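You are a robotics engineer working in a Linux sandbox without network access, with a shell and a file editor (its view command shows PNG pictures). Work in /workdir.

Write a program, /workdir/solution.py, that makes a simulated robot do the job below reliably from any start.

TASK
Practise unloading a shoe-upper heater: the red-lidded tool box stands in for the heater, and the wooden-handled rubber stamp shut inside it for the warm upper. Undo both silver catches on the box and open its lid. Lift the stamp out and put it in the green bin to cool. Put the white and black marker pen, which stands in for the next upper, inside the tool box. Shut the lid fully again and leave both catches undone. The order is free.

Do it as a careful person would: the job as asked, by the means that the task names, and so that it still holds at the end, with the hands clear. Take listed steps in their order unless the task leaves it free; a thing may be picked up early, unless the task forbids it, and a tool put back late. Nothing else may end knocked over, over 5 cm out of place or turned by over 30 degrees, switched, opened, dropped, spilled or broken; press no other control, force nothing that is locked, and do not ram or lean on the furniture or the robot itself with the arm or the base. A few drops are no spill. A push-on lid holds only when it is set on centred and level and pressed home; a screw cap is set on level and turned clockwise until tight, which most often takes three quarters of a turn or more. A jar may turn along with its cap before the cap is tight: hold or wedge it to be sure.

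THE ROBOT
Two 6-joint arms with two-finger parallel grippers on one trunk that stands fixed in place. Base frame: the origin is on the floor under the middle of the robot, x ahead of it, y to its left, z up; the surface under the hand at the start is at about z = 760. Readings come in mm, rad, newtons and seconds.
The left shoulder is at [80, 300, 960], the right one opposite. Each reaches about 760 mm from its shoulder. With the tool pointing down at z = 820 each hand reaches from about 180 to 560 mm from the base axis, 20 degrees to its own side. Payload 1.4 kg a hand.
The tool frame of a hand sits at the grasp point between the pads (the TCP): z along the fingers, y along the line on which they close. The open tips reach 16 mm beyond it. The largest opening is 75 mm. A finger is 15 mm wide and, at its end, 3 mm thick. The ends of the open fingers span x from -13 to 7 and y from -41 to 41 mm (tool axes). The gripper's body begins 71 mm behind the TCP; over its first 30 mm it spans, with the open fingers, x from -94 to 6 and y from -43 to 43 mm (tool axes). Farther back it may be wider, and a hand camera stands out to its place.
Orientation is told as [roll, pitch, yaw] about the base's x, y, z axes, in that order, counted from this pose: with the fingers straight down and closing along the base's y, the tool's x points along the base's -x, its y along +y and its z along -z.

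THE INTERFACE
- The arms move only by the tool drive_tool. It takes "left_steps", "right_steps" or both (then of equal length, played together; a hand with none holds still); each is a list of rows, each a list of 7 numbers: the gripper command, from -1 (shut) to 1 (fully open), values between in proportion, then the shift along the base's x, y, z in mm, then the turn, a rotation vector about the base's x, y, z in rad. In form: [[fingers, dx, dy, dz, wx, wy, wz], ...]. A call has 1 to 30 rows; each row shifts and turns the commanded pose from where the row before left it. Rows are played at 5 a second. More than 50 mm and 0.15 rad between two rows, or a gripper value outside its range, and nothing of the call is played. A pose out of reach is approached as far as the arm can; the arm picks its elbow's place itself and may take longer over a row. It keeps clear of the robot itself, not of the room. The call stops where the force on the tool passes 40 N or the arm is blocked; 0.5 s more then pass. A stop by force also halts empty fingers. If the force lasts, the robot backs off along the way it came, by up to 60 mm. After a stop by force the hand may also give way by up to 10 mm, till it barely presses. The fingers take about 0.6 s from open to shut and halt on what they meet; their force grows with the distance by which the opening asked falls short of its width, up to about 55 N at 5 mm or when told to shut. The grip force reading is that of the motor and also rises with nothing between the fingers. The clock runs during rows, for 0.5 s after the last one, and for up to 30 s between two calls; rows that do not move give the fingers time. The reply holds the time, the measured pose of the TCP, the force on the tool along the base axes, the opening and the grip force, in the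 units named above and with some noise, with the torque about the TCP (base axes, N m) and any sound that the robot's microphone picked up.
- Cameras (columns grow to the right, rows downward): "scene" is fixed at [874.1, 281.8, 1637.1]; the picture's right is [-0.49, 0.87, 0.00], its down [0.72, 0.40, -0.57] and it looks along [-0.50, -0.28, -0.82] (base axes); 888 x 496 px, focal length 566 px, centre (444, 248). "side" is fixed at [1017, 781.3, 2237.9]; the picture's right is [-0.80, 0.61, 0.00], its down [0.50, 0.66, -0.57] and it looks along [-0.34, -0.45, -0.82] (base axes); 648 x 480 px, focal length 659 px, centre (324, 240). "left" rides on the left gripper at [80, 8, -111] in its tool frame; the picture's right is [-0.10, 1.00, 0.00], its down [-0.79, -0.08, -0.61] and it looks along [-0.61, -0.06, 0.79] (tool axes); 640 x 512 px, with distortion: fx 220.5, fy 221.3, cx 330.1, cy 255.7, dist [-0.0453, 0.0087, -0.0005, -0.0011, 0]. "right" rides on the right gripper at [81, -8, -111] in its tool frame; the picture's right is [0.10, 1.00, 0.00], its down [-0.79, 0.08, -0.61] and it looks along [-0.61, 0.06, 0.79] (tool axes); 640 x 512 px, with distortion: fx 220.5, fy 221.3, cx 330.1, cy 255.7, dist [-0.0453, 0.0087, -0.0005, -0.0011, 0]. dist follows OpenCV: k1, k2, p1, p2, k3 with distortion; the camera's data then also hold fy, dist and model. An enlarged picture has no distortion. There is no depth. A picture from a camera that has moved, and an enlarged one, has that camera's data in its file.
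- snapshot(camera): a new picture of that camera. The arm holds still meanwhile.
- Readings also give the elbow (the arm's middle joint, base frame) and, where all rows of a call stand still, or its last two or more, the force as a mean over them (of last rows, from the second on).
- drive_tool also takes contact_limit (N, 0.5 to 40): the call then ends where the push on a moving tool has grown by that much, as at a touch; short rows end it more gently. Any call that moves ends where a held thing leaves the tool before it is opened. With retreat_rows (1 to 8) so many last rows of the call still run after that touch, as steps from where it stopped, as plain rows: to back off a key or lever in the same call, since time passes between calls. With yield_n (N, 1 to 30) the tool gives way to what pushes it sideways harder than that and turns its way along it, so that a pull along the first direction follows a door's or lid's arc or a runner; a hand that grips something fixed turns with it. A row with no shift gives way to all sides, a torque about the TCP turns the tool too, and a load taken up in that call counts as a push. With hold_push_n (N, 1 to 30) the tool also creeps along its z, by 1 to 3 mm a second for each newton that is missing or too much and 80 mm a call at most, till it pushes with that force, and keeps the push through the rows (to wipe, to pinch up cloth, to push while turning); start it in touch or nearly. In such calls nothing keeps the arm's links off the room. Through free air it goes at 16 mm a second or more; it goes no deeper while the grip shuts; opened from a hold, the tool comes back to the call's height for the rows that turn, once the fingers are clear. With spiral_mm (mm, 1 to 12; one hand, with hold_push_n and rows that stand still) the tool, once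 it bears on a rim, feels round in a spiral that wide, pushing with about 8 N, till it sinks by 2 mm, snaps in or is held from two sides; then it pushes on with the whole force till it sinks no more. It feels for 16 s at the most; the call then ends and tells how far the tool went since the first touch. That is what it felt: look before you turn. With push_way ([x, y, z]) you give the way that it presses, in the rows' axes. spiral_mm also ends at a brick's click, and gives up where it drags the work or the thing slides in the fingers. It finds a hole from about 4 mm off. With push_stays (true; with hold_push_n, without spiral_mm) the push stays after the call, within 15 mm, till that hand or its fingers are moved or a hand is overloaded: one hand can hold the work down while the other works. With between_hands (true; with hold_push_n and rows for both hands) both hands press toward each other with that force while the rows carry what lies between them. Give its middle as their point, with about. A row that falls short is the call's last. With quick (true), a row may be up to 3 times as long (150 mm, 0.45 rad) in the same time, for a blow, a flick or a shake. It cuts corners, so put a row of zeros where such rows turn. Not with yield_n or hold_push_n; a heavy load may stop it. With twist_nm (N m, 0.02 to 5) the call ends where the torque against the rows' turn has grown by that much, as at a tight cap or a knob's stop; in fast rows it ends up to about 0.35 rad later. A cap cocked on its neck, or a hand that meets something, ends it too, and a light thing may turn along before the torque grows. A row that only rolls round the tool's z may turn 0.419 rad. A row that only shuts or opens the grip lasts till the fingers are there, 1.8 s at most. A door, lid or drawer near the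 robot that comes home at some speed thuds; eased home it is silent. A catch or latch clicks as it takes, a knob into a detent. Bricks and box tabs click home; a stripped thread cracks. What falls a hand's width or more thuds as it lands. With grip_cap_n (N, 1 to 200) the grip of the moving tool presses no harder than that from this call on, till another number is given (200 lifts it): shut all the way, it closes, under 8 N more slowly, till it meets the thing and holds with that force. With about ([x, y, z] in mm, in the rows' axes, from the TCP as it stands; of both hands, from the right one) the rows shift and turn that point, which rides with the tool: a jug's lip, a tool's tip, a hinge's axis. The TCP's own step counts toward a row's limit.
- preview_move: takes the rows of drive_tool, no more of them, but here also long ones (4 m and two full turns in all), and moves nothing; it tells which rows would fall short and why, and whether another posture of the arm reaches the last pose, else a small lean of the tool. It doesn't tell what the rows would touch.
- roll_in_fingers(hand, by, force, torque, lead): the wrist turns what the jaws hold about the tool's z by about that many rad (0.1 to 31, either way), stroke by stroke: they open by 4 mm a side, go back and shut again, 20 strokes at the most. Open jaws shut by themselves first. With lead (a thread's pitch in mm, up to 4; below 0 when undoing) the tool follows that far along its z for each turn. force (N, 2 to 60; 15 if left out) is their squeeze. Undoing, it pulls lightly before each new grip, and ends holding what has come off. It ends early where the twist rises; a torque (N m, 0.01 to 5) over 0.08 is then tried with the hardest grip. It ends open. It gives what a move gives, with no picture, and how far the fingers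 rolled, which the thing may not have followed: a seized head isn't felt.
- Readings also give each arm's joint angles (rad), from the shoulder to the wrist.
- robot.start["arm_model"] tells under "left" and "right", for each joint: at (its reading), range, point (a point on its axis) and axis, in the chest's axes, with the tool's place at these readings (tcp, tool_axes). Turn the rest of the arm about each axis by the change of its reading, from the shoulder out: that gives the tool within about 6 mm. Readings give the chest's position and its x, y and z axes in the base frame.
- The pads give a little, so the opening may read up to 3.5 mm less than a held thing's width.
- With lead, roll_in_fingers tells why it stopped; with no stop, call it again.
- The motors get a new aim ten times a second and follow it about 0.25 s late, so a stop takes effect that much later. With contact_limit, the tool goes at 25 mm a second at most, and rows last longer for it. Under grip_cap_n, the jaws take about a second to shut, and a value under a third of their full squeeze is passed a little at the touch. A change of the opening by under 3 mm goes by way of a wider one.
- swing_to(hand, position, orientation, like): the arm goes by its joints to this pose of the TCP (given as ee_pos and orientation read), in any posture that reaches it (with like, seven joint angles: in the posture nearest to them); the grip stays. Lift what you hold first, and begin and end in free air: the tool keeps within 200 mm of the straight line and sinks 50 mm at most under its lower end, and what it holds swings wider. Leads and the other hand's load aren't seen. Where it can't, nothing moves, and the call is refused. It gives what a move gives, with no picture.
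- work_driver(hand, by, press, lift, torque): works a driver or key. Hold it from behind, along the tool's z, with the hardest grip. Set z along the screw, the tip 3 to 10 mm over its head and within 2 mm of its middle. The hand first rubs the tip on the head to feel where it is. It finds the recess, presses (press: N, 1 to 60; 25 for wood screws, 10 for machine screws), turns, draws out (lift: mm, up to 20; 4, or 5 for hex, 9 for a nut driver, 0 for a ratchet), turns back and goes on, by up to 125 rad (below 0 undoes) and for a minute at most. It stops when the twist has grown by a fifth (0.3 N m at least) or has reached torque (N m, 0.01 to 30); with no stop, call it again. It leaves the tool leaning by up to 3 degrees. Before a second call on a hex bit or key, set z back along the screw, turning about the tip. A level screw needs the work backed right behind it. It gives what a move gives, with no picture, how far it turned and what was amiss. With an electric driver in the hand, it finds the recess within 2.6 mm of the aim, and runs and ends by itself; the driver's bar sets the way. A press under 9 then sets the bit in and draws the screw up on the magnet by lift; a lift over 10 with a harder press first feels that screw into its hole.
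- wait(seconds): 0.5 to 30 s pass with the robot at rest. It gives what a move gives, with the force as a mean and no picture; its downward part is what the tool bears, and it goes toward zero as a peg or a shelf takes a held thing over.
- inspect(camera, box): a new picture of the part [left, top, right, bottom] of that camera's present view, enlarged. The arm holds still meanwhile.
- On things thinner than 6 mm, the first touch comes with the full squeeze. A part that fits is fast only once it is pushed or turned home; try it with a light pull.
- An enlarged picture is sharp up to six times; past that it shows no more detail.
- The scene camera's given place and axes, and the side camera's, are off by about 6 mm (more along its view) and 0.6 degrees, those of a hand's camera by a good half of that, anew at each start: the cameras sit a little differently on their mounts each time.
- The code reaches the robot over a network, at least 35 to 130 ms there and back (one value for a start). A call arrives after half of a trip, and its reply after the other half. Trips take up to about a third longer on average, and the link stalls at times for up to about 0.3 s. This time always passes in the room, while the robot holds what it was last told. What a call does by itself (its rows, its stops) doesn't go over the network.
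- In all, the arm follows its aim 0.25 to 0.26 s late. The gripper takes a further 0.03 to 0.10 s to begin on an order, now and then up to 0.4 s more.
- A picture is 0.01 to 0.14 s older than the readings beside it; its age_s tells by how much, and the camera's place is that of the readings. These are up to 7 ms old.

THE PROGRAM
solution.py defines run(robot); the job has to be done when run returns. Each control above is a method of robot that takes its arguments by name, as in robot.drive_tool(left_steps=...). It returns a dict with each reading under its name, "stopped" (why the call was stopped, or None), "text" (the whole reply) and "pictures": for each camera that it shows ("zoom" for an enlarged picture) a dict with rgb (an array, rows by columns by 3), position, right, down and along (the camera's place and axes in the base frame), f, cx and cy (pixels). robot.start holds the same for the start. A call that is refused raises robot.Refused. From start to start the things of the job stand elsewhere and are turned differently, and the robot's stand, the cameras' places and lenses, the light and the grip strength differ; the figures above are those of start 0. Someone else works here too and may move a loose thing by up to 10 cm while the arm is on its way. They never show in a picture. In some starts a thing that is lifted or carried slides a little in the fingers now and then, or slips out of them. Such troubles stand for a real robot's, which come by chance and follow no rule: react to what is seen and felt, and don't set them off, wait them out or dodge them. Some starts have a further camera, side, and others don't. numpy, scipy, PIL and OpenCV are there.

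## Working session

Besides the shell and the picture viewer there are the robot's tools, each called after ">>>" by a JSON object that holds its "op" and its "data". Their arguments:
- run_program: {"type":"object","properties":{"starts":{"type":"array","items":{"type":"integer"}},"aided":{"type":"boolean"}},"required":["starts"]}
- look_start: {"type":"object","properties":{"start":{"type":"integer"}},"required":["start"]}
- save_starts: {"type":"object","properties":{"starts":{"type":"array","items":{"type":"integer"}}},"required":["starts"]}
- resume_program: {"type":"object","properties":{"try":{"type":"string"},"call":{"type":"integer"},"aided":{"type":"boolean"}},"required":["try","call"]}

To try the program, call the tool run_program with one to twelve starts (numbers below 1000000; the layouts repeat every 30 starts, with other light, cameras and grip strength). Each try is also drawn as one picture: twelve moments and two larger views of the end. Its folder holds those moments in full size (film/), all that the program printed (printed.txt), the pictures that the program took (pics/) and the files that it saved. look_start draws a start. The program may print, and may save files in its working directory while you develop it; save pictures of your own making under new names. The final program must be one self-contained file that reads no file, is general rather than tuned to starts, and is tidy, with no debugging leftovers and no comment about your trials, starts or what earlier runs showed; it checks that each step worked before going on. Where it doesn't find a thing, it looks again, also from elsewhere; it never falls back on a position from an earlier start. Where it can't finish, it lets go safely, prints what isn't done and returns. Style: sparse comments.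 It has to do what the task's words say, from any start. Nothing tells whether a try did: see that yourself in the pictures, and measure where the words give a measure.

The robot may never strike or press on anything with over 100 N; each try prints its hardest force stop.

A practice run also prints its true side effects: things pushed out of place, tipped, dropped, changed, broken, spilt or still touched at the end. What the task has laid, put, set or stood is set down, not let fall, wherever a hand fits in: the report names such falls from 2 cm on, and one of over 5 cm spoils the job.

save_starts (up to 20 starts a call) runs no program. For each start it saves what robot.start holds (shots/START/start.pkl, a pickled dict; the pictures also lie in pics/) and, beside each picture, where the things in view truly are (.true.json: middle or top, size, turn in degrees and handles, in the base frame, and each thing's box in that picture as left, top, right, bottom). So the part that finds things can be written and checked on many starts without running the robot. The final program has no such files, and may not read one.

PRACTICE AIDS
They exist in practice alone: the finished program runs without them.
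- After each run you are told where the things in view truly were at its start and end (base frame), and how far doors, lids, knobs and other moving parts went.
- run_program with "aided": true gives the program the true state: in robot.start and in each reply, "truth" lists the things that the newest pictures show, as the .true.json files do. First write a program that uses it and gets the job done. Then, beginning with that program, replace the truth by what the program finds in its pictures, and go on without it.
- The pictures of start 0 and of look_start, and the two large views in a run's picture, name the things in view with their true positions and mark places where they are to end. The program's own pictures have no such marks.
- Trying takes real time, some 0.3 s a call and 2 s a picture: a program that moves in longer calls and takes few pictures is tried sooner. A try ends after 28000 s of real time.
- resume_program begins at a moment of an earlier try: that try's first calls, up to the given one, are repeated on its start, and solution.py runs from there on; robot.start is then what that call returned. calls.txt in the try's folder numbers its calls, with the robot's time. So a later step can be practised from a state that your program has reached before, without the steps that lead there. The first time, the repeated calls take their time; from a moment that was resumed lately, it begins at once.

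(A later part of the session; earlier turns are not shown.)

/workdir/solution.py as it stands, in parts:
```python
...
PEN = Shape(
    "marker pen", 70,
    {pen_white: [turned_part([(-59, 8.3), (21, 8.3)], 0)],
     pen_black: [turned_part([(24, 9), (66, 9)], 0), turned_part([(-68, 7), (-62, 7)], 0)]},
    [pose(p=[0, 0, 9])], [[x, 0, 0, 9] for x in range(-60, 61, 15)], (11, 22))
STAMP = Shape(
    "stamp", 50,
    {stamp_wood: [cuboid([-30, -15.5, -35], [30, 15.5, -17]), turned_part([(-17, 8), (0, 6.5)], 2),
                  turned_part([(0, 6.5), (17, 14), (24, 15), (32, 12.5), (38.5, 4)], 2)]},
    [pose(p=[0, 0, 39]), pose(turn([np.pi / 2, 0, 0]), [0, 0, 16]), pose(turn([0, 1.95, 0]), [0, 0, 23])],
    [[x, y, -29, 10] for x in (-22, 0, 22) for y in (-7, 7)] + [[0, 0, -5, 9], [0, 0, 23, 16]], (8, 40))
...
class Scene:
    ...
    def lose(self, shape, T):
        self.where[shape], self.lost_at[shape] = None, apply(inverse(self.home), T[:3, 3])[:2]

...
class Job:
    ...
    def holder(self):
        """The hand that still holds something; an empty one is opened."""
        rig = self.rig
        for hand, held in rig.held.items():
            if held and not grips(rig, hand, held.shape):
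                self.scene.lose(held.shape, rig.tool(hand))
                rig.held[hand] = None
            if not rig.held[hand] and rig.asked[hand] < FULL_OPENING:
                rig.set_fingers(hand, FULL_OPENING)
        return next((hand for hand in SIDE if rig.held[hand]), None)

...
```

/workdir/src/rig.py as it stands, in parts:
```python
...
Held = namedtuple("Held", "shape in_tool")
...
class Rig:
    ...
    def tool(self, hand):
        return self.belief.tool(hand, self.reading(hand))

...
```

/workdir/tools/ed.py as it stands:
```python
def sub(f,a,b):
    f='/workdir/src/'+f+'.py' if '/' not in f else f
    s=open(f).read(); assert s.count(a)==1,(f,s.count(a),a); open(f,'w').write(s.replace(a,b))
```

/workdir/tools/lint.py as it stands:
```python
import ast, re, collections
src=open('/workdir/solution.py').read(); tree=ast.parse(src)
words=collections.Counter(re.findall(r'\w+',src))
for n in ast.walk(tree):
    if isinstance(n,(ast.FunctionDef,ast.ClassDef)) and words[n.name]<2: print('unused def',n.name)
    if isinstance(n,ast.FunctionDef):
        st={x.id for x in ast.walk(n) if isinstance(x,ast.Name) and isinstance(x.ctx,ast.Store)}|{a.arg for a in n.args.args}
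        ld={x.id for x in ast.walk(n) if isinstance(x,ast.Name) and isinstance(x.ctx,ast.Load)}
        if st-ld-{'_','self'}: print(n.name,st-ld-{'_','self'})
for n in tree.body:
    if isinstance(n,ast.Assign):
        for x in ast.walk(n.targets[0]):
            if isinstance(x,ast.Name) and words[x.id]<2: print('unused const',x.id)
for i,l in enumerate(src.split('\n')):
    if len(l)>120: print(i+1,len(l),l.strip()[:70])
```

```bash
cd /workdir && cat src/carry.py && cat fin.py && cat mk.sh
```

```text
GRIP_FORCE = 35
STOPS_ABOVE = (0, 32, 90)
CRAMPED = 10.0


def clearance_for(shape):
    return shape.widths[1] + 20


def rate_ways(space, tools, cost):
    """Costs of the ways down to tool poses; those that the hand already stands over come cheaper."""
    moves = ways_up(tools, (8, *STOPS_ABOVE[1:]))
    now = space.rig.tool(space.hand)
    away = np.linalg.norm(moves[:, 1:, :3, 3] - now[:3, 3], axis=-1).min(1) / 30
    away += np.linalg.norm(moves[:, 0, :3, :3] - now[:3, :3], axis=(1, 2)) / 0.4
    cost = np.resize(cost, len(moves)) + np.minimum(away, 1.0)
    roomy = np.minimum(space.rate(moves, cost, 1, 8), space.rate(moves, np.where(away < 0.7, cost + 1, np.inf), -1, 3))
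    return roomy if np.isfinite(roomy.min()) else space.rate(moves, cost, -2, 0) + CRAMPED


def grasp_options(scene, shape, lid=None):
    """For each hand: the costs of the grasps on a thing, the hand, the ways down to them and the thing in the tool."""
    grasps, cost, in_tool = GRASPS[shape](scene.where[shape])
    for missed in scene.missed_grasps:
        cost = cost + 3 * np.exp(-((grasps - missed)[:, :3, 3] ** 2).sum(1) / 18 ** 2)
    ways, options = ways_up(grasps, STOPS_ABOVE), []
    lifted = apply(scene.where[shape], shape.balls[::2, :3]) + (ways[:, 2:] - ways[:, :1])[..., :3, 3]
    cost = np.tile(cost, 2) + np.maximum(30 - distance_to(scene.containers(lid), lifted).min(1), 0) / 10
    for hand in SIDE:
        space = scene.space(hand, lid, shape)
        space.opening, space.load = clearance_for(shape), None
        options.append((rate_ways(space, grasps, cost), hand, ways, np.tile(in_tool, (2, 1, 1))))
    return options


def place_option(scene, hand, held, places, cost, lid=None):
    tools = places @ inverse(held.in_tool)
    space = scene.space(hand, lid, held.shape)
    space.opening, space.load = clearance_for(held.shape) - 8, bulk_of(held)
    return rate_ways(space, tools, cost), hand, ways_up(tools, STOPS_ABOVE)


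def in_bin(scene, hand, held, carried):
    x, y = grid([-8, 0, 8], [-24, -12, 0, 12, 24])
    spots = apply(scene.where[BIN], np.c_[x, y, 0 * x + FLOOR - BIN_HEIGHT / 2])
    return place_option(scene, hand, held, *places_for(held, spots, (x / 10) ** 2 + (y / 25) ** 2, carried))


def in_box(scene, hand, held, carried):
    x, y = grid(np.arange(-100, 101, 25), np.arange(-30, 46, 15))
    spots = apply(scene.box, np.c_[x, y, 0 * x + FLOOR])
    return place_option(scene, hand, held, *places_for(held, spots, (x / 200) ** 2 + (y / 100) ** 2, carried))


def on_bench(scene, hand, held, carried):
    """Bare places beside the box that stay within reach when its lid is open."""
    x, y = grid(np.arange(240, 421, 15), np.arange(-90, 226, 15))
    places, cost = places_for(held, apply(scene.home, np.c_[x, y, 0 * x]), np.hypot(x - 290, y - 130) / 100, carried)
    cost = cost + np.maximum(np.linalg.norm(places[:, :2, 3] - arm_root(hand)[:2], axis=1) - 560, 0) / 50
    keep = scene.belief.slack(hand, places @ inverse(held.in_tool)) > 0.15
    places, cost = places[keep], cost[keep]
    footprint = np.stack(grid(np.linspace(-1.15, 1.15, 9) * held.shape.size, [-24, 0, 24], [0]), 1)
    points = footprint @ np.swapaxes(places[:, :3, :3], 1, 2) + places[:, None, :3, 3]
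    points[..., 2] = TABLE_Z
    cost = cost + 12 * (1 - scene.bareness(points)).mean(1)
    return place_option(scene, hand, held, places, cost, LID_OPEN)


def plan_grasp(scene, shape):
    options = grasp_options(scene, shape)
    if shape is STAMP:
        for costs, hand, ways, in_tool in options:
            onward, total = {}, np.full(len(costs), np.inf)
            for k in np.argsort(costs):
                if costs[k] >= total.min() or len(onward) > 15:
                    break
                lie = tuple(in_tool[k, :3, 2].round(2) + 0.0)
                if lie not in onward:
                    onward[lie] = in_bin(scene, hand, Held(shape, in_tool[k]), scene.where[shape][:3, :3])[0].min() - 1
                total[k] = costs[k] + onward[lie]
            costs[:] = total
    if all(np.isinf(option[0].min()) for option in options):
        scene.lose(shape, scene.where[shape])
    k, hand, ways, in_tool = cheapest(options, f"the {shape.name} can't be grasped where it lies")
    note("   grasp", hand, k, in_tool[k, :3, 3], "z", ways[k, 0, :3, 2] @ scene.box[:3, :3] * 10, "y", ways[k, 0, :3, 1] @ scene.box[:3, :3] * 10)
    return hand, ways[k], in_tool[k]


def approach(scene, plan, shape):
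    """Brings a hand down a planned way to its last stop, looking and planning anew at each."""
    stop = None
    for _ in range(7):
        hand, way, *rest = plan()
        shift, angle = gap_between(scene.rig.tool(hand), way[stop or 2])
        stop = stop - 1 if stop and shift < 22 and angle < 0.3 else 2
        if stop == 0:
            scene.rig.settle(hand, way[1])
            return (hand, way, *rest)
        if stop == 1:
            if not scene.rig.held[hand]:
                scene.rig.set_fingers(hand, clearance_for(shape))
            scene.rig.glide(hand, way[1], 15)
        else:
            scene.reach(hand, way[2])
        scene.look_again(hand, shape, forget=stop == 2)
        if scene.where[shape] is None:
            raise Trouble(f"the {shape.name} is no longer where it was")
    raise Trouble(f"the hand doesn't get over the {shape.name}")


def grips(rig, hand, shape):
    return shape.widths[0] < rig.opening(hand) < shape.widths[1]


def pick(scene, shape):
    rig = scene.rig
    hand, way, in_tool = approach(scene, lambda: plan_grasp(scene, shape), shape)
    rig.glide(hand, way[0], 8)
    if scene.where[shape][2, 3] < TABLE_Z + 30:
        rig.track(hand, [shifted(way[0], -2 * UP)], -1.5 * UP)
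    else:
        rig.settle(hand, way[0], 2)
    note("down", (rig.tool(hand) - way[0])[:3, 3])
    rig.set_fingers(hand, 0, GRIP_FORCE)
    note("gripped", rig.opening(hand), (rig.tool(hand) - way[0])[:3, 3])
    if not grips(rig, hand, shape):
        rig.set_fingers(hand, clearance_for(shape))
        rig.glide(hand, way[2], 15)
        scene.missed_grasps.append(way[0])
        raise Trouble(f"the grip missed the {shape.name}")
    rig.held[hand], scene.where[shape], scene.set_down[shape] = Held(shape, in_tool), None, False
    rig.glide(hand, way[2], 15)


def put(scene, hand, destination):
    """Sets down what a hand holds, lets go once it bears, and looks where it has come to rest."""
    rig, held = scene.rig, scene.rig.held[hand]
    carried = (rig.tool(hand) @ held.in_tool)[:3, :3]

    def plan():
        option = destination(scene, hand, held, carried)
        k, _, ways = cheapest([option], f"there is no way to set the {held.shape.name} down")
        note("   place", apply(inverse(scene.box) @ ways[k, 0], held.in_tool[:3, 3]), "z", ways[k, 0, :3, 2] @ scene.box[:3, :3] * 10, "y", ways[k, 0, :3, 1] @ scene.box[:3, :3] * 10)
        return hand, ways[k]

    _, way = approach(scene, plan, BIN)
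    rig.glide(hand, way[0], 8)
    rig.track(hand, [shifted(way[0], -3 * UP)], -1.0 * UP)
    note("set down", (rig.tool(hand) - way[0])[:3, 3], rig.lag(hand))
    if rig.tool(hand)[2, 3] > way[0, 2, 3] + 18:
        rig.glide(hand, way[2], 15)
        raise Trouble(f"the {held.shape.name} met something on its way down")
    rig.set_fingers(hand, 0, 5)
    rig.release(hand, clearance_for(held.shape) - 8)
    scene.where[held.shape], scene.set_down[held.shape] = way[0] @ held.in_tool, True
    rig.glide(hand, way[2], 12)
    rig.set_fingers(hand, FULL_OPENING)
    scene.look_again(hand, held.shape)


def put_below(scene, hand):
    """Lowers what a hand holds onto whatever is under it."""
    rig, shape = scene.rig, scene.rig.held[hand].shape
    way = shifted(rig.tool(hand), np.outer(np.arange(0, 600, 3), -UP))
    q, slack = joints_for(hand, way)
    lowest = way[((slack > 0) & (scene.space(hand).gap(q) > 0)).argmin()]
    rig.glide(hand, lowest, 8)
    rig.release(hand, clearance_for(shape))
    scene.lose(shape, lowest)
    rig.glide(hand, way[0])


def plan_handover(scene, giver):
    """Poses of both tools with the pen between them over the box, and the pen's pose in the taker."""
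    taker, in_giver = other(giver), scene.rig.held[giver].in_tool
    along, pitch, lean, flip = grid(np.arange(-48, 49, 8), [10, 20], [-125, -105, -90, 90, 105, 125], [0, 180])
    takes = on_bar(along, np.where(flip, 1, -1) * pitch, lean, flip, 13)
    given, radii = tool_balls(30)[:, :3], tool_balls(30)[:, 3]
    room = np.array([(np.linalg.norm(apply(in_giver @ T, tool_balls(50)[:, :3])[:, None] - given, axis=-1)
                      - radii[:, None] - radii).min() for T in takes])
    tight = np.where(room > 6, np.maximum(16 - room, 0) / 6, np.inf)
    cost = (along / 40) ** 2 + ((np.abs(lean) - 90) / 40) ** 2 + tight
    best = [k for side in (-1, 1) for way in (0, 180)
            for k in np.argsort(np.where((np.sign(lean) == side) & (flip == way), cost, np.inf))[:2]]
    k, x, y, z, yaw, rise, roll = grid(best, [60, 130], [-70, -20], [190, 240], np.arange(0, 360, 20),
                                       np.arange(-40, 41, 20), np.arange(-80, 81, 20))
    pens = scene.box @ pose(euler("ZYX", yaw, rise, roll), np.c_[x, y, z])
    moves = {giver: (pens @ inverse(in_giver))[:, None] @ pose(p=np.outer([0, -70], UP)),
             taker: (pens @ takes[k])[:, None] @ pose(p=np.outer([0, -70], UP))}
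    cost = cost[k] + (rise / 60) ** 2 + (z - 190) / 100
    for hand in SIDE:
        q, slack = joints_for(hand, moves[hand])
        cost = np.where(slack.min(1) > 0.15, cost + np.linalg.norm((q[:, 0] - REST) * JOINT_COST, axis=1), np.inf)
    picks = np.argsort(cost)[:600]
    cost = cost[picks] + sum(scene.space(hand).rate(moves[hand][picks], np.zeros(len(picks)), 25, 25) for hand in SIDE)
    for n in picks[np.argsort(cost)[:np.isfinite(cost).sum()]]:
        (a, ra), (b, rb) = (arm_balls(hand, joints_for(hand, moves[hand][n, 0])[0], 30) for hand in SIDE)
        if (np.linalg.norm(a[FINGERS:, None] - b[FINGERS:], axis=-1) - ra[FINGERS:, None] - rb[FINGERS:]).min() > 20:
            note("handover", [v[k[n]] for v in (along, pitch, lean, flip, room.round())], [v[n] for v in (x, y, z, yaw, rise, roll)])
            return moves[giver][n], moves[taker][n], inverse(takes[k[n]]) @ pose(euler("XYZ", lean[k[n]], 0, 0))
    raise Trouble("the hands can't meet to pass the pen")


def pass_pen(scene, giver):
    rig, taker = scene.rig, other(giver)
    (give, give_back), (take, take_back), in_taker = plan_handover(scene, giver)
    scene.reach(giver, give)
    rig.look(giver)
    rig.settle(giver, give)
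    scene.swing(taker, joints_for(taker, take_back)[0])
    rig.look(taker)
    rig.set_fingers(taker, 50)
    take = rig.tool(giver) @ inverse(give) @ take
    rig.glide(taker, take)
    rig.settle(taker, take, 2)
    rig.set_fingers(taker, 0, GRIP_FORCE)
    note("taken", rig.opening(taker), rig.opening(giver), rig.lag(taker), rig.lag(giver))
    if not grips(rig, taker, PEN):
        rig.set_fingers(taker, 50)
        rig.glide(taker, take_back, 20)
        raise Trouble("the other hand missed the pen")
    rig.held[taker] = Held(PEN, in_taker)
    rig.release(giver, 32)
    rig.glide(giver, give_back, 20)
    rig.set_fingers(giver, FULL_OPENING)


def slide_box(scene, goal):
    """Slides the shut box over the bench by its handle."""
    rig = scene.rig
    along, pitch, lean, flip = grid([-20, 0, 20], np.arange(-50, 51, 10), np.arange(-30, 31, 5), [0, 180])
    grasps = shifted(on_bar(along, pitch, lean, flip), HANDLE)
    moves = np.stack([box @ shifted(grasps, height * UP) for box in (scene.box, goal) for height in (0, 45)], 1)
    cost = np.abs(along) / 60 + (pitch / 40) ** 2 + (lean / 10) ** 2
    options = [(scene.space(hand).rate(moves, cost), hand) for hand in SIDE]
    k, hand = cheapest(options, "the box's handle is out of reach")
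    grasp, above = grasps[k], shifted(grasps[k], 45 * UP)
    note("slide", hand, along[k], pitch[k], lean[k], flip[k])
    scene.come_to_box(hand, scene.box @ above)
    rig.set_fingers(hand, 44)
    rig.settle(hand, scene.box @ above, 2)
    rig.glide(hand, scene.box @ grasp)
    rig.track(hand, [scene.box @ grasp], -0.7 * UP)
    rig.set_fingers(hand, 0, GRIP_FORCE)
    in_tool = inverse(rig.tool(hand)) @ scene.box
    note("handle", rig.opening(hand), rig.lag(hand))
    try:
        for force in (3, 4.5, 6):
            way = (goal - rig.tool(hand) @ in_tool)[:3] @ [*HANDLE, 1] * [1, 1, 0]
            if np.linalg.norm(way) < 10 or rig.opening(hand) < 10:
                break
            rig.glide(hand, goal @ inverse(in_tool), 8, force * unit(way))
            note("slid", rig.opening(hand), rig.lag(hand), (goal - rig.tool(hand) @ in_tool)[:3, 3])
    finally:
        box = rig.tool(hand) @ in_tool @ pose(p=HANDLE)
        scene.belief.reset("box", [*box[:2, 3], np.arctan2(box[1, 0], box[0, 0])], [12, 12, 0.04])
        rig.release(hand, 44)
        rig.glide(hand, shifted(rig.tool(hand), 45 * UP))
        rig.set_fingers(hand, FULL_OPENING)
        scene.read_lid(hand)
    if gap_between(scene.box, goal)[0] > 20:
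        raise Trouble("the tool box didn't slide as meant")
import ast, re
src = "\n\n\n".join(open(f"/workdir/src/{m}.py").read().strip("\n") for m in "kin cam boxmodel coll belief rig plan things grasps scene lid carry job".split())
lines = src.split("\n"); drop = set()
for node in ast.walk(ast.parse(src)):
    call = node.value if isinstance(node, ast.Expr) else node.test if isinstance(node, ast.If) else None
    if isinstance(call, ast.Call) and getattr(call.func, "id", "") in ("note", "note_lid", "checkpoint", "skipped"):
        drop |= set(range(node.lineno - 1, node.end_lineno))
out = open("/workdir/src/head.txt").read() + "\n".join(l for i, l in enumerate(lines) if i not in drop) + "\n\n\ndef run(robot):\n    Job(robot).work()\n"
assert not re.search(r"\b(note|note_lid|checkpoint|skipped|truth|DBG|pickle)\b|\boff\(", out)
open("/workdir/solution.py", "w").write(out)
#!/bin/bash
# mk.sh [folder n] ; env LID=1 for lid pictures
cd /workdir
if [ -n "$1" ]; then J="restore(robot, '$1', $2)"; else J="Job(Recorder(robot))"; fi
( for m in kin cam boxmodel coll belief rig plan things grasps scene lid carry job dbg; do cat src/$m.py; echo; echo; done
cat <<F
def run(robot):
    DBG['lidpics'] = ${LID:-0}; DBG['steps'] = ${STEPS:-999}
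    g = np.random.default_rng(int(abs(sum(robot.start['left_ee_pos'])) * 10)); DBG['drops'] = ${DROP:-0} and [['stamp', int(g.integers(2)), g.uniform(.35, .8)], ['marker pen', int(g.integers(1, 4)), g.uniform(.3, .9)]]
    try: $J.work()
    except Done: pass
    finally: dump()
F
) > solution.py
python3 -c "import solution"
```

```bash
cd /workdir && cat src/scene.py && grep -n "set_down\|BYSHAPE" src/*.py
```

```text
POSTURES = np.random.default_rng(2).uniform(
    [-0.4, -0.4, 0.6, -1.3, 0.7, -1.7], [1.1, 1.3, 2.6, 1.4, 2.4, 1.7], (60000, 6))
GAZE = unit([0, -0.4, 1])
# Places to look from and at, in the frame of the box as it was found.
BOX_SIGHTS = [("left", [-60, -260, 380], [0, 0, 150]), ("left", [200, -260, 330], [0, 0, 150])]
BENCH_SIGHTS = [("right", [380, -60, 330], [240, 0, 40]), ("right", [310, 130, 330], [200, 130, 30])]
MORE_SIGHTS = [("right", [220, 150, 340], [120, 200, 0]), ("right", [330, 20, 230], [340, 80, 0]),
               ("left", [30, -110, 330], [10, 10, 20]), ("right", [120, -30, 330], [20, 0, 0]),
               ("left", [150, -230, 250], [180, -130, 0])]


def inside(frame, half, T):
    return T is not None and (np.abs(apply(inverse(frame), T[:3, 3])[:2]) < half).all()


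class Scene:
    """What is known of the box and the things round it."""

    def __init__(self, robot):
        self.rig = Rig(robot)
        self.belief = self.rig.belief
        self.where = dict.fromkeys((PEN, STAMP, BIN, INK_PAD))
        self.lost_at = dict.fromkeys(self.where, np.zeros(2))
        self.least_match = dict.fromkeys(self.where, 0.64)
        self.set_down = {PEN: False, STAMP: False}
        self.pressed_catches, self.missed_grasps = set(), []
        self.home, self.bench_views = None, []

    @property
    def box(self):
        return self.belief.box

    @property
    def lid_is_open(self):
        return self.belief.lid > 1

    @property
    def box_is_aside(self):
        shift, angle = gap_between(self.box, self.home)
        return shift > 28 or angle > 0.2

    def stamp_is_in_bin(self):
        return self.where[BIN] is not None and inside(self.where[BIN], BIN_HALF - 8, self.where[STAMP])

    def pen_is_in_box(self):
        return inside(self.box, BOX_HALF - 8, self.where[PEN])

    def containers(self, lid=None):
        blocks = box_blocks(self.box, self.belief.lid if lid is None else lid)
        if self.where[BIN] is not None:
            blocks += tub(shifted(self.where[BIN], -UP * BIN_HEIGHT / 2), BIN_HALF, 4, FLOOR, BIN_HEIGHT)
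        return blocks

    def space(self, hand, lid=None, without=None, mate_joints=REST):
        """The room for an arm; the cluttered back of the bench counts as solid."""
        blocks, back = self.containers(lid), 290.0
        if lid and self.box_is_aside and not self.lid_is_open:
            blocks += box_blocks(self.home, lid)
        for shape in (PEN, STAMP, INK_PAD):
            T, balls = self.where[shape], shape.balls
            if T is not None:
                back = max(back, apply(inverse(self.home), T[:3, 3])[1] + 70)
                if shape is not without:
                    blocks.append(block(T, (balls[:, :3] - balls[:, 3:]).min(0), (balls[:, :3] + balls[:, 3:]).max(0)))
        blocks.append(block(self.home, [-900, back, 0], [600, 900, 420]))
        return Space(self.rig, hand, blocks, mate_joints)

    def swing(self, hand, q):
        if np.abs(self.rig.joints(hand) - q).max() > 0.03:
            self.space(hand, mate_joints=self.rig.joints(other(hand))).go(q)

    def reach(self, hand, T):
        """Takes one tool to a pose through free air, with the other arm out of the way."""
        self.swing(other(hand), REST)
        self.swing(hand, joints_for(hand, T)[0])

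    def look_from(self, hand, eye, target):
        eye, target = apply(self.home, [eye, target])
        C = tool_pose(hand, POSTURES) @ CAMERA_MOUNT[hand]
        askew = np.arccos((unit(target - C[:, :3, 3]) * (C[:, :3, :3] @ GAZE)).sum(1))
        cost = (np.linalg.norm(C[:, :3, 3] - eye, axis=1) / 60 + (askew / 0.3) ** 2
                + np.linalg.norm((POSTURES - self.rig.joints(hand)) * JOINT_COST, axis=1))
        T = tool_pose(hand, POSTURES[np.argsort(cost)[:1000]])
        cost = self.space(hand).rate(T[:, None], np.sort(cost)[:1000], 45, 35)
        if np.isinf(cost.min()):
            raise Trouble("there is no place to look from")
        self.reach(hand, T[cost.argmin()])
        return self.rig.look(hand)

    def overview(self):
        return [self.rig.look(camera) for camera in self.rig.fixed_cameras]

    def take_box_at(self, place):
        self.belief.reset("box", place, [15, 15, 0.06])
        for camera in self.rig.fixed_cameras + list(SIDE):
            self.rig.look(camera)
        self.home = self.box

    def come_to_box(self, hand, T):
        """Takes a tool near the shut box, makes sure that this still stands there, and gives the hand's view."""
        self.reach(hand, T)
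        place = find_box([self.rig.look(camera, calibrate=False) for camera in self.rig.fixed_cameras])
        shift = 0 if place is None else np.linalg.norm(place[:2] - self.box[:2, 3])
        view = self.rig.look(hand, calibrate=shift < 50)
        note("come_to_box", round(shift), view.fitted)
        if shift > 30 and not view.fitted and not self.overview()[0].fitted:
            self.take_box_at(place)
            raise Trouble("the tool box is no longer where it was")
        return view

    def survey(self):
        rig = self.rig
        for hand in SIDE:
            rig.aim_anew(hand)
        place = find_box([View(rig.picture(camera)) for camera in rig.fixed_cameras])
        if place is None:
            for hand in SIDE:
                rig.glide(hand, shifted(rig.tool(hand), (TABLE_Z + 260 - rig.tool(hand)[2, 3]) * UP), 25)
                rig.play(hand, [REST])
            place = find_box([View(rig.picture(camera)) for camera in rig.fixed_cameras + list(SIDE)])
        if place is None:
            raise Trouble("the tool box can't be seen")
        self.take_box_at(place)
        self.bench_views = [self.look_from(*sight) for sight in BENCH_SIGHTS]
        for sight in BOX_SIGHTS:
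            self.look_from(*sight)
        self.bench_views += self.overview()
        self.home = self.box
        for shape in (BIN, INK_PAD, PEN):
            self.where[shape] = self.spot(shape, self.bench_views, apply(self.box, [200, 50, 0]), 350)
            note("survey", shape.name, off(self, shape))

    def spot(self, shape, views, middle, reach):
        blocks = box_blocks(self.box, self.belief.lid) if shape is BIN else self.containers()
        return find(shape, views, blocks + TRUNK, middle, reach, self.where[shape], self.least_match[shape])

    def lose(self, shape, T):
        self.where[shape], self.lost_at[shape] = None, apply(inverse(self.home), T[:3, 3])[:2]

    def seek(self, shape):
        """Looks for a thing from one place after another, beginning where it was lost."""
        lost_at = self.lost_at[shape]
        for sight in sorted(BENCH_SIGHTS + MORE_SIGHTS, key=lambda sight: np.linalg.norm(sight[2][:2] - lost_at)):
            views = [self.look_from(*sight), self.rig.look("scene")]
            self.where[shape] = self.spot(shape, views, apply(self.home, [150, 30, 0]), 420)
            note("seek", shape.name, off(self, shape))
            if self.where[shape] is not None:
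                return
        self.least_match[shape] = max(self.least_match[shape] - 0.05, 0.54)
        raise Trouble(f"the {shape.name} can't be found")

    def look_again(self, hand, sought, forget=True):
        """Finds a thing anew, and those that stand near the hand; one to be carried may be forgotten if unseen."""
        views = [self.rig.look(hand), self.rig.look("scene")]
        for shape in dict.fromkeys((BIN, INK_PAD, sought)):
            last = self.where[shape]
            if last is not None and (shape is sought or gap_between(last, self.rig.tool(hand))[0] < 280):
                found = self.spot(shape, views, last[:3, 3], 140)
                if found is not None:
                    self.where[shape] = found
                elif forget and shape in GRASPS:
                    self.lose(shape, last)
                note("again", shape.name, found is not None and off(self, shape))

    def bareness(self, points):
        """From 0 to 1, how surely the bench is bare at these points."""
        wood, count = 0.0, 0.05
        for view in self.bench_views:
            pixels = view.project(points)
            shown = view.shows(pixels) & np.isinf(first_hit(self.containers(0), view.eye, unit(points - view.eye)))
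            wood, count = wood + shown * woodness(view.sample(pixels)), count + shown
        return wood / count

    def place_box(self, pictures):
        """Finds the box anew after it may have been shifted."""
        for spread in ([3, 3, 0.012], [15, 15, 0.06]):
            self.belief.loosen("box", spread)
            if [self.rig.look(*shot).fitted for shot in pictures.items()][0]:
                break
        note("place_box", spread, truth(self))

    def read_lid(self, hand):
        """Tells from where the red is whether the lid is open or shut, and places the box anew."""
        pictures = {camera: self.rig.picture(camera) for camera in self.rig.fixed_cameras + [hand]}
        views = [self.rig.look(*shot, False) for shot in pictures.items()]
        red, on_lid = [], np.stack(grid(np.arange(-170, 171, 10), np.arange(-90, 50, 10), [155]), 1)
        for angle in (0, LID_OPEN):
            points = apply(self.box @ lid_pose(angle), on_lid)
            red.append(np.concatenate([redness(view.sample(view.project(points)))[view.shows(view.project(points))]
                                       for view in views] + [[0]]).mean())
        self.belief.reset("lid", LID_OPEN * (red[1] > red[0]), [0.002])
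        note("read_lid", np.round(red, 2).tolist())
        self.place_box(pictures)

    def lid_is_ajar(self):
        """Measures the angle of the lowered lid."""
        self.belief.reset("lid", 0, [0.05])
        self.look_from(*BOX_SIGHTS[1])
        self.overview()
        angle = self.belief.lid
        note("ajar", np.degrees(angle).round(2))
        self.belief.reset("lid", 0, [0.002])
        return angle > np.radians(2.5)
src/carry.py:131:    rig.held[hand], scene.where[shape], scene.set_down[shape] = Held(shape, in_tool), None, False
src/carry.py:155:    scene.where[held.shape], scene.set_down[held.shape] = way[0] @ held.in_tool, True
src/dbg.py:56:BYSHAPE = ('where', 'lost_at', 'set_down', 'least_match')
src/dbg.py:67:              scene={k: v for k, v in sc.__dict__.items() if k not in ('rig', 'belief', 'bench_views') + BYSHAPE}, byshape={k: {s.name: T for s, T in getattr(sc, k).items()} for k in BYSHAPE},
src/job.py:59:        elif scene.set_down[STAMP] and scene.stamp_is_in_bin():
src/job.py:70:        if scene.set_down[PEN] and scene.pen_is_in_box():
src/scene.py:25:        self.set_down = {PEN: False, STAMP: False}
```

```bash
cd /workdir && cp -r src src_v4 && cd tools && cat ed.py && python3 - <<'E'
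from ed import sub
sub('carry', "rig.held[hand], scene.where[shape], scene.set_down[shape] = Held(shape, in_tool), None, False", "rig.held[hand], scene.where[shape] = Held(shape, in_tool), None")
sub('carry', "scene.where[held.shape], scene.set_down[held.shape] = way[0] @ held.in_tool, True", "scene.where[held.shape] = way[0] @ held.in_tool")
sub('dbg', "'set_down', ", "")
sub('job', "scene.set_down[STAMP] and ", "")
sub('job', "scene.set_down[PEN] and ", "")
sub('scene', "        self.set_down = {PEN: False, STAMP: False}\n", "")
sub('job', "                self.scene.lose(held.shape, rig.tool(hand))\n", "                print(f\"The {held.shape.name} slipped out of the fingers.\")\n                self.scene.lose(held.shape, rig.tool(hand))\n")
E
cd /workdir && python3 fin.py && awk 'length>120' solution.py; python3 tools/lint.py; wc -l solution.py; cat src/rig.py src/lid.py
```

```text
def sub(f,a,b):
    f='/workdir/src/'+f+'.py' if '/' not in f else f
    s=open(f).read(); assert s.count(a)==1,(f,s.count(a),a); open(f,'w').write(s.replace(a,b))
pen_white {'on_bench'}
stamp_wood {'cell'}
bin_green {'cell', 'on_bench'}
pad_blue {'cell', 'on_bench'}
pad_grey {'cell'}
unused def run
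look_round {'holder'}
close_box {'holder'}
stand_clear {'holder'}
2017 solution.py
FULL_OPENING = 75.0
FRICTION_LAG = np.radians([0.15, 0.45, 0.45, 0.35, 0.38, 0.3])
JOINT_STIFFNESS = np.array([80e3, 80e3, 80e3, 10e3, 10e3, 10e3])


class Trouble(Exception):
    """A step that didn't work."""


class Slip(Trouble):
    """A move that ended because something left the fingers."""


Held = namedtuple("Held", "shape in_tool")


def bulk_of(held):
    return held and np.c_[apply(held.in_tool, held.shape.balls[:, :3]), held.shape.balls[:, 3]]


def other(hand):
    return "left" if hand == "right" else "right"


def jacobian(hand, q):
    return slopes(lambda x: tool_pose(hand, x)[:3, 3], q)[1]


def gap_between(A, B):
    return np.linalg.norm(A[:3, 3] - B[:3, 3]), np.linalg.norm(turn_of(A[:3, :3] @ B[:3, :3].T))


def poses_between(A, B, step):
    shift, angle = gap_between(A, B)
    spin = turn_of(B[:3, :3] @ A[:3, :3].T)
    t = np.linspace(0, 1, int(max(shift / step, angle / 0.1)) + 2)[1:, None]
    return pose(turn(t * spin) @ A[:3, :3], (1 - t) * A[:3, 3] + t * B[:3, 3])


def joints_between(hand, a, b, step):
    probe = tool_pose(hand, np.linspace(a, b, 9))
    shift, angle = 8 * np.max([gap_between(A, B) for A, B in zip(probe, probe[1:])], 0)
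    return np.linspace(a, b, int(max(shift / step, angle / 0.135, np.abs(b - a)[:3].max() / 0.1)) + 2)[1:]


def eased(aims):
    """A way with its first and last leg cut finer, so that the soft arm doesn't swing about."""
    if len(aims) < 4 or np.array_equal(aims[0], aims[-1]):
        return aims
    return np.vstack([aims[0], 0.65 * aims[0] + 0.35 * aims[1], aims[1:-1],
                      aims[-1] + np.outer([0.45, 0.13, 0], aims[-2] - aims[-1])])


class Rig:
    """The robot seen through its calibration: it moves to true poses and takes placed pictures."""

    def __init__(self, robot):
        self.robot, self.now = robot, robot.start
        self.belief = Belief()
        self.fixed_cameras = [name for name in ("scene", "side") if name in robot.start["pictures"]]
        self.asked = {hand: FULL_OPENING for hand in SIDE}
        self.held = {hand: None for hand in SIDE}
        self.aim = {hand: self.reading(hand) for hand in SIDE}

    def reading(self, hand):
        return np.delete(self.now[hand + "_joint angles"], 2)

    def opening(self, hand):
        return self.now[hand + "_opening"]

    def tool(self, hand):
        return self.belief.tool(hand, self.reading(hand))

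    def joints(self, hand):
        return joints_for(hand, self.tool(hand))[0]

    def lag(self, hand):
        """How far the tool is held off its command."""
        return (tool_pose(hand, self.reading(hand)) - tool_pose(hand, self.aim[hand]))[:3, 3]

    def play(self, hand, aims, opening=None, **options):
        """Commands joint readings one after another, the fingers going evenly to a new opening."""
        aims = [self.aim[hand], *aims]
        aims = eased(np.vstack([aims[0]] + [joints_between(hand, a, b, 42) for a, b in zip(aims, aims[1:])]))[1:]
        opening = self.asked[hand] if opening is None else opening
        fingers = np.linspace(self.asked[hand], opening, len(aims) + 1)[1:] * 2 / FULL_OPENING - 1
        self.asked[hand] = opening
        for first in range(0, len(aims), 30):
            part = aims[first:first + 30]
            T = tool_pose(hand, np.vstack([self.aim[hand], part]))
            rows = np.c_[np.clip(fingers[first:first + 30], -1, 1), np.diff(T[:, :3, 3], axis=0),
                         turn_of(T[1:, :3, :3] @ np.swapaxes(T[:-1, :3, :3], 1, 2))]
            self.now = self.robot.drive_tool(**{hand + "_steps": rows.tolist()}, **options)
            self.aim[hand], stop = part[-1], self.now["stopped"]
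            if stop:
                self.aim[other(hand)] = self.reading(other(hand))
                self.aim_anew(hand)
                raise (Slip if "left the tool" in stop else Trouble)(stop)

    def aim_anew(self, hand):
        """Sets an arm's command, which isn't told at the start or after a stop, to where it stands."""
        self.aim[hand] = self.reading(hand)
        readings = (np.asarray(self.now[hand + name]).tolist() for name in ("_ee_pos", "_orientation", "_joint angles"))
        with suppress(self.robot.Refused):
            self.now = self.robot.swing_to(hand=hand, **dict(zip(("position", "orientation", "like"), readings)))

    def check_aim(self, hand):
        """In free air, a tool far off its command shows that the robot has changed that by itself."""
        if np.linalg.norm(self.lag(hand)) > 20:
            self.aim_anew(hand)

    def track(self, hand, poses, push=None, opening=None):
        """Follows true poses, leading by the joints' friction and by the force to push with."""
        targets = np.array([self.belief.reading_for(hand, T) for T in poses])
        lead, aims = np.clip(self.aim[hand] - self.reading(hand), -FRICTION_LAG, FRICTION_LAG), []
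        pushes = np.broadcast_to(np.zeros(3) if push is None else push, (len(targets), 3))
        for before, q, force in zip([self.reading(hand), *targets], targets, pushes):
            lead = np.clip(lead + 2 * (q - before), -FRICTION_LAG, FRICTION_LAG)
            aims.append(q + lead + (force @ jacobian(hand, q) / JOINT_STIFFNESS if force.any() else 0))
        self.play(hand, aims, opening)

    def glide(self, hand, T, step=12, push=None, opening=None):
        self.track(hand, poses_between(self.tool(hand), T, step), push, opening)

    def settle(self, hand, T, within=1.5):
        """Works the tool onto a pose in free air."""
        target = self.belief.reading_for(hand, T)
        for _ in range(5):
            if gap_between(self.tool(hand), T)[0] < within:
                break
            self.check_aim(hand)
            miss = target - self.reading(hand)
            lead = self.aim[hand] + miss - target
            slack = (np.abs(miss) > 0.002) & (lead * np.sign(miss) < 0.6 * FRICTION_LAG)
            lead = np.where(slack, 0.6 * FRICTION_LAG * np.sign(miss), lead)
            self.play(hand, [target + np.clip(lead, -4 * FRICTION_LAG, 4 * FRICTION_LAG)])
        note(f"   settle {_} {gap_between(self.tool(hand), T)[0]:.1f}", level=2)

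    def set_fingers(self, hand, opening, force=200):
        self.asked[hand] = opening
        for _ in range(3):
            with suppress(Slip):
                return self.play(hand, [self.aim[hand]] * 3, grip_cap_n=force)

    def release(self, hand, opening):
        """Takes the strain off the arm and opens the fingers gently, again if a scraping tip stops them."""
        self.play(hand, [self.reading(hand)])
        self.held[hand], self.asked[hand] = None, self.opening(hand)
        with suppress(Trouble):
            return self.play(hand, [self.aim[hand]] * 4, opening)
        self.set_fingers(hand, opening)

    def look(self, camera, picture=None, calibrate=True):
        """A picture placed by the calibration, which the box and the gripper in it improve."""
        view = View(picture or self.picture(camera))
        if camera in SIDE and self.opening(camera) > FULL_OPENING - 1:
            self.belief.see_gripper(camera, view)
        camera_at = self.belief.camera_model(camera, view, self.reading(camera) if camera in SIDE else None)
        view.T = camera_at(self.belief.x)
        for hand in SIDE:
            hide_arm(view, *arm_balls(hand, self.joints(hand), self.opening(hand), bulk_of(self.held[hand])))
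        view.take_out_cast()
        view.fitted = calibrate and self.belief.see_box(camera, camera_at, view)
        view.T = camera_at(self.belief.x)
        note(view=view, camera=camera, rig=self)
        return view

    def picture(self, camera):
        if camera in SIDE:
            self.now = self.robot.wait(seconds=0.8)
        return self.robot.snapshot(camera=camera)["pictures"][camera]
LID_RADIUS, LID_BALANCE, LID_WEIGHT = 208.0, 70.0, 3.4


def cheapest(options, complaint):
    """Of (costs, ...) tuples, the one with the lowest cost, with that cost's index in place of the costs."""
    costs, *rest = min(options, key=lambda option: option[0].min())
    note("   cheapest", complaint, [round(float(option[0].min()), 1) for option in options])
    if np.isinf(costs.min()):
        raise Trouble(complaint)
    return (costs.argmin(), *rest)


def catch_is_undone(scene, view, x):
    """A fastened catch shows bright against the dark body; in deep shade its tab still gleams against the lid."""
    def brightness(across, heights):
        points = np.stack(grid(x + np.array(across), [-104], heights), 1)
        return np.median(view.sample(view.project(apply(scene.box, points))).min(-1)) + 5

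    plate, tab = (brightness([-8, -4, 0, 4, 8], heights) / brightness([-32, -28, 28, 32], heights)
                  for heights in (range(110, 120), range(134, 138)))
    note("catch", x, round(plate, 2), truth(scene), round(tab, 2))
    return x in scene.pressed_catches and plate < 1.35 and tab < 5.5


def undo_catch(scene, x):
    """Presses the catch's tab until it snaps out, then folds the catch down."""
    rig = scene.rig
    tilt, heading = grid([35, 45, 55, 65], np.arange(-30, 31, 10))
    stops = [[x, -150, 200], [x, -121, 158], [x, -121, 142], [x, -160, 160], [x, -127, 138], [x, -142, 104]]
    moves = with_tip(leaning(tilt, heading)[:, None], np.array(stops))
    cost = np.abs(tilt - 45) / 20 + np.abs(heading) / 20
    options = [(scene.space(hand).rate(scene.box @ moves, cost + 5 * (hand == "right")), hand) for hand in SIDE]
    k, hand = cheapest(options, "a catch is out of reach")
    above, over, tab, aside, behind, down = moves[k]
    if catch_is_undone(scene, scene.come_to_box(hand, scene.box @ above), x):
        return
    rig.set_fingers(hand, 0, 10)
    for aim_y in (0, 3, -3, 5):
        rig.glide(hand, scene.box @ over)
        rig.look(hand)
        rig.settle(hand, scene.box @ shifted(over, [0, aim_y, 0]))
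        pressed = scene.box @ shifted(tab, [0, aim_y, 0])
        rig.glide(hand, pressed, 6)
        with suppress(Trouble):  # the jolt of the snap can stop the arm
            for force in (3, 5, 6.5, 8, 10, 12):
                rig.track(hand, [pressed], scene.box[:3, :3] @ [0, -0.5 * (force - 3), -force])
                if apply(inverse(scene.box) @ rig.tool(hand), TIP)[1] < -135:
                    break
        note(f"snap {force}", apply(inverse(scene.box) @ rig.tool(hand), TIP))
        rig.aim_anew(hand)
        for T, step in ((aside, 20), (over, 20), (behind, 12), (down, 8), (above, 25)):
            rig.glide(hand, scene.box @ T, step)
        scene.pressed_catches.add(x)
        scene.belief.loosen("box", [1, 1, 0.004])
        if catch_is_undone(scene, rig.look(hand), x):
            rig.set_fingers(hand, FULL_OPENING)
            return
    raise Trouble("a catch stays fastened")


def at_lid_edge(grip, angle, depth, opening, tilt=None):
    """The tool astride the lid's front wall, whose edge lies on the lower pad that far from its tip."""
    x, roll, low_heading, high_heading, high_tilt = grip
    if tilt is None:
        tilt = np.interp(angle, [4, 15, 45, 62, 72, 85], [72, 90, 92, 100, 100, 92])
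        tilt = tilt + (high_tilt - 92) * ramp(angle, 85, 105)
    heading = low_heading + (high_heading - low_heading) * ramp(angle, 50, 105)
    R = euler("XZX", tilt - 90, heading, 0) @ leaning(90, 0, roll)
    pad = np.stack(np.broadcast_arrays(0, -np.sign(R[..., 2, 1]) * opening / 2, 16 - depth), -1)
    edge = np.stack(np.broadcast_arrays(x, HINGE[1] - LID_RADIUS, RIM_Z), -1)
    return with_tip(R, apply(lid_pose(np.radians(angle)), edge), pad)


class LidStroke:
    """One hand's way with the lid's edge round the hinge."""

    def __init__(self, scene, places, ends, low_tilt=None):
        self.scene, self.rig = scene, scene.rig
        grips = np.array(grid(places, [90, -90], [-15, 0, 15, 30], np.arange(-20, 41, 10), [72, 80, 88]), float)
        x, roll, low_heading, high_heading, high_tilt = grips
        options = []
        for hand, widest in product(SIDE, ends):
            cost = ((x != 0) + (roll < 0) / 4 + (low_heading / 15) ** 2 + (high_heading / 30) ** 2
                    + ((high_heading - low_heading) / 30) ** 2 + (high_tilt - 72) / 30 + (105 - widest) / 7)
            stages = ((widest, (-25, 28), 45, None), (62, (30,), 20, None), (30, (32,), 75, None),
                      (20, (20,), 75, low_tilt), (1, (-30, 10), 75, None))
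            for angle, depths, opening, tilt in stages:
                space = scene.space(hand, np.radians(angle))
                space.opening = opening
                moves = np.stack([at_lid_edge(grips, angle, depth, opening, tilt) for depth in depths], 1)
                cost = cost + space.rate(scene.box @ moves, np.where(np.isinf(cost), np.inf, 0), arm_room=3) / 2
            options.append((cost, hand, widest))
        k, self.hand, self.widest = cheapest(options, "the lid is out of reach")
        self.grip, self.at_lip, self.felt = grips[:, k], abs(x[k]) < 35, np.zeros(3)
        note("stroke", self.hand, self.grip)

    def pose(self, angle, depth, opening=FULL_OPENING, tilt=None, shift=(0, 0, 0)):
        return self.scene.box @ shifted(at_lid_edge(self.grip, angle, depth, opening, tilt), self.felt + shift)

    def astride(self, depth):
        return self.pose(105, depth, 45, shift=[0, 0, -14 if self.at_lip else -18.5])

    def bearing(self, angle, ahead):
        """The force that holds the lid, sloping that much toward the hinge."""
        a = np.radians(angle)
        moment = LID_WEIGHT * np.sin(np.radians(LID_BALANCE) - a)
        return self.scene.box[:3, :3] @ [0, ahead, 1] * moment / (np.cos(a) + ahead * np.sin(a))

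    def carry(self, angle, depth, opening=FULL_OPENING, ahead=0.0, tilt=None, share=1.0):
        """Moves with the lid's edge resting on the lower pad."""
        push = share * self.bearing(angle, ahead)
        self.rig.glide(self.hand, self.pose(angle, depth, opening, tilt), 8, push, opening)
        note_lid(self, ("carry", angle, depth))

    def pinch(self, force):
        self.rig.set_fingers(self.hand, 0, force)
        note_lid(self, "pinch")
        if self.rig.opening(self.hand) < 0.5:
            raise Trouble("the fingers don't hold the lid")

    def swing(self, angle, depth):
        """Moves with the lid's wall pinched. A pinch that thins as the wall turns in it stops a move, harmlessly."""
        for _ in range(4):
            with suppress(Slip):
                T = self.pose(angle, depth, self.rig.opening(self.hand))
                self.rig.glide(self.hand, T, 6, self.bearing(angle, np.tan(np.radians(angle))))
                note_lid(self, ("swing", angle, depth))
                return

    def lower_pad(self):
        """Points along the lower pad, a millimetre apart from its tip on, in the box's frame."""
        T = shifted(inverse(self.scene.box) @ self.rig.tool(self.hand), -self.felt)
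        return apply(T, [0, -np.sign(T[2, 1]) * self.rig.opening(self.hand) / 2, 16] - np.outer(range(70), UP))

    def depth(self):
        """How far from its tip the lower pad meets the arc of the lid's edge."""
        return np.abs(np.linalg.norm((self.lower_pad() - HINGE)[:, 1:], axis=1) - LID_RADIUS).argmin()

    def lift(self):
        """Raises the lid by its lip and slips the lower pad in under its edge."""
        rig, hand = self.rig, self.hand
        rig.glide(hand, self.pose(0, 0, shift=[0, -23, -11]))
        rig.look(hand)
        rig.settle(hand, self.pose(0, 0, shift=[0, -23, -11]))
        rig.glide(hand, self.pose(0, 0, shift=[0, -3, -10]), 6)
        inward = self.scene.box[:3, :3] @ [0, 1.3, 0]
        rig.track(hand, [self.pose(0, 0, shift=[0, 0, -9])], inward)
        rig.track(hand, [self.pose(0, 0, tilt=62, shift=[0, -1, z]) for z in (-6, -4, -2)],
                  inward + np.outer([0, 1.5, 3], UP))
        self.felt[1] = np.clip(self.lower_pad()[0, 1] + BOX_HALF[1] - 1, -3, 6)
        for angle, tilt in ((4, 63), (10, 80), (20, 90)):
            a = np.radians(angle)
            push = self.bearing(angle, np.tan(a)) + inward * np.cos(a) - 1.3 * UP * np.sin(a)
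            rig.glide(hand, self.pose(angle, -1, tilt=tilt), 10, push)
            note_lid(self, ("lift", angle))
            if not -22 < (rig.tool(hand) - self.pose(angle, -1))[2, 3] < 11:
                rig.glide(hand, self.pose(0, 0, shift=[0, -45, 3.6 * angle - 14]), 15)
                raise Trouble("the lid doesn't come up with the finger")
        self.carry(32, 14, ahead=0.5)
        depth = self.depth()
        if depth < 9:
            for angle in (20, 10, 4, 2):
                self.carry(angle, depth, ahead=np.tan(np.radians(angle)) + 0.2)
            self.ease_home(2, depth - 4)
            raise Trouble("the finger doesn't get past the lid's lip")

    def lay_back(self):
        """Pinches the lid's wall before it tips over, and takes it to its stop."""
        rig, hand, widest = self.rig, self.hand, self.widest
        for angle, opening, ahead in ((44, 58, 0.3), (54, 40, 0.1), (62, 24, 0)):
            self.carry(angle, np.clip(self.depth() + 2, 20, 40), opening, ahead)
        depth = np.clip(self.depth(), 26, 42)
        self.pinch(9)
        for angle in (72, 80, (80 + widest) / 2, widest):
            self.swing(angle, np.interp(angle, [80, 100], [depth, 28]))
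        rig.set_fingers(hand, 50)
        rig.glide(hand, self.pose(widest, -50, 35), 20)

    def draw_over(self):
        """Pinches the open lid's wall and draws it over its balance."""
        rig, hand = self.rig, self.hand
        rig.look(hand)
        rig.set_fingers(hand, 45)
        rig.settle(hand, self.astride(-35), 3)
        rig.glide(hand, self.astride(25))
        self.pinch(25)
        for angle in (100, 94, 86):
            self.swing(angle, 23)
        self.pinch(10)
        for angle in (75, 64, 56, 50):
            self.swing(angle, 23)
        rig.track(hand, [rig.tool(hand)], self.bearing(45, 0))
        rig.set_fingers(hand, FULL_OPENING)
        note_lid(self, "loose")

    def lower(self):
        """Lets the lid down on the lower pad, which only slides under the edge while it is steep."""
        scene = self.scene
        for angle, tilt in ((30, 75), (22, 56)):
            self.carry(angle, np.clip(self.depth(), 25, 65), tilt=tilt)
        self.carry(20, 24, tilt=55, ahead=0.2)
        scene.belief.reset("lid", np.radians(20), [0.05])
        scene.place_box({camera: self.rig.picture(camera) for camera in ("scene", self.hand)})
        note("half", np.degrees(scene.belief.lid), truth(scene))
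        ajar = 2 if self.at_lip else 1.2
        for angle, depth, tilt in ((14, 12, 58), (6, 8, 65), (ajar, 5, 70)):
            self.carry(angle, depth, tilt=tilt)
        self.ease_home(ajar, -7)

    def ease_home(self, ajar, depth):
        """Draws the pad out, bit by bit, until it can sink past the rim."""
        rig, hand = self.rig, self.hand
        for out in (0, 7, 15, 25):
            self.carry(ajar, depth - out, tilt=70, share=0.8)
            way = poses_between(rig.tool(hand), self.pose(0, depth - out + 1, tilt=70, shift=-9 * UP), 1.3)
            rig.track(hand, way, np.linspace(0.8 * self.bearing(ajar, 0), -0.7 * UP, len(way)))
            note_lid(self, "down")
            if rig.tool(hand)[2, 3] < way[-1, 2, 3] + 6:
                break
        rig.glide(hand, self.pose(0, -50))

    def leave(self):
        """Withdraws the hand if it is still at the lid, and looks how that stands."""
        rig, hand = self.rig, self.hand
        if self.depth():
            rig.set_fingers(hand, max(rig.asked[hand], 40))
            rig.glide(hand, rig.tool(hand) @ pose(p=-(self.depth() + 40) * UP))
        rig.set_fingers(hand, FULL_OPENING)
        self.scene.read_lid(hand)


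def open_lid(scene):
    stroke = LidStroke(scene, [0], [101, 95, 88, 82])
    scene.come_to_box(stroke.hand, stroke.pose(0, 0, shift=[0, -38, 27]))
    try:
        stroke.lift()
        stroke.lay_back()
    finally:
        stroke.leave()
    if not scene.lid_is_open:
        raise Trouble("the lid didn't open")


def shut_lid(scene):
    stroke = LidStroke(scene, [0, 20, -20, 65, -65, 155, -155], [105], 55)
    scene.reach(stroke.hand, stroke.astride(-35))
    try:
        stroke.draw_over()
        stroke.lower()
    finally:
        stroke.leave()
    if scene.lid_is_open:
        raise Trouble("the lid didn't shut")
```

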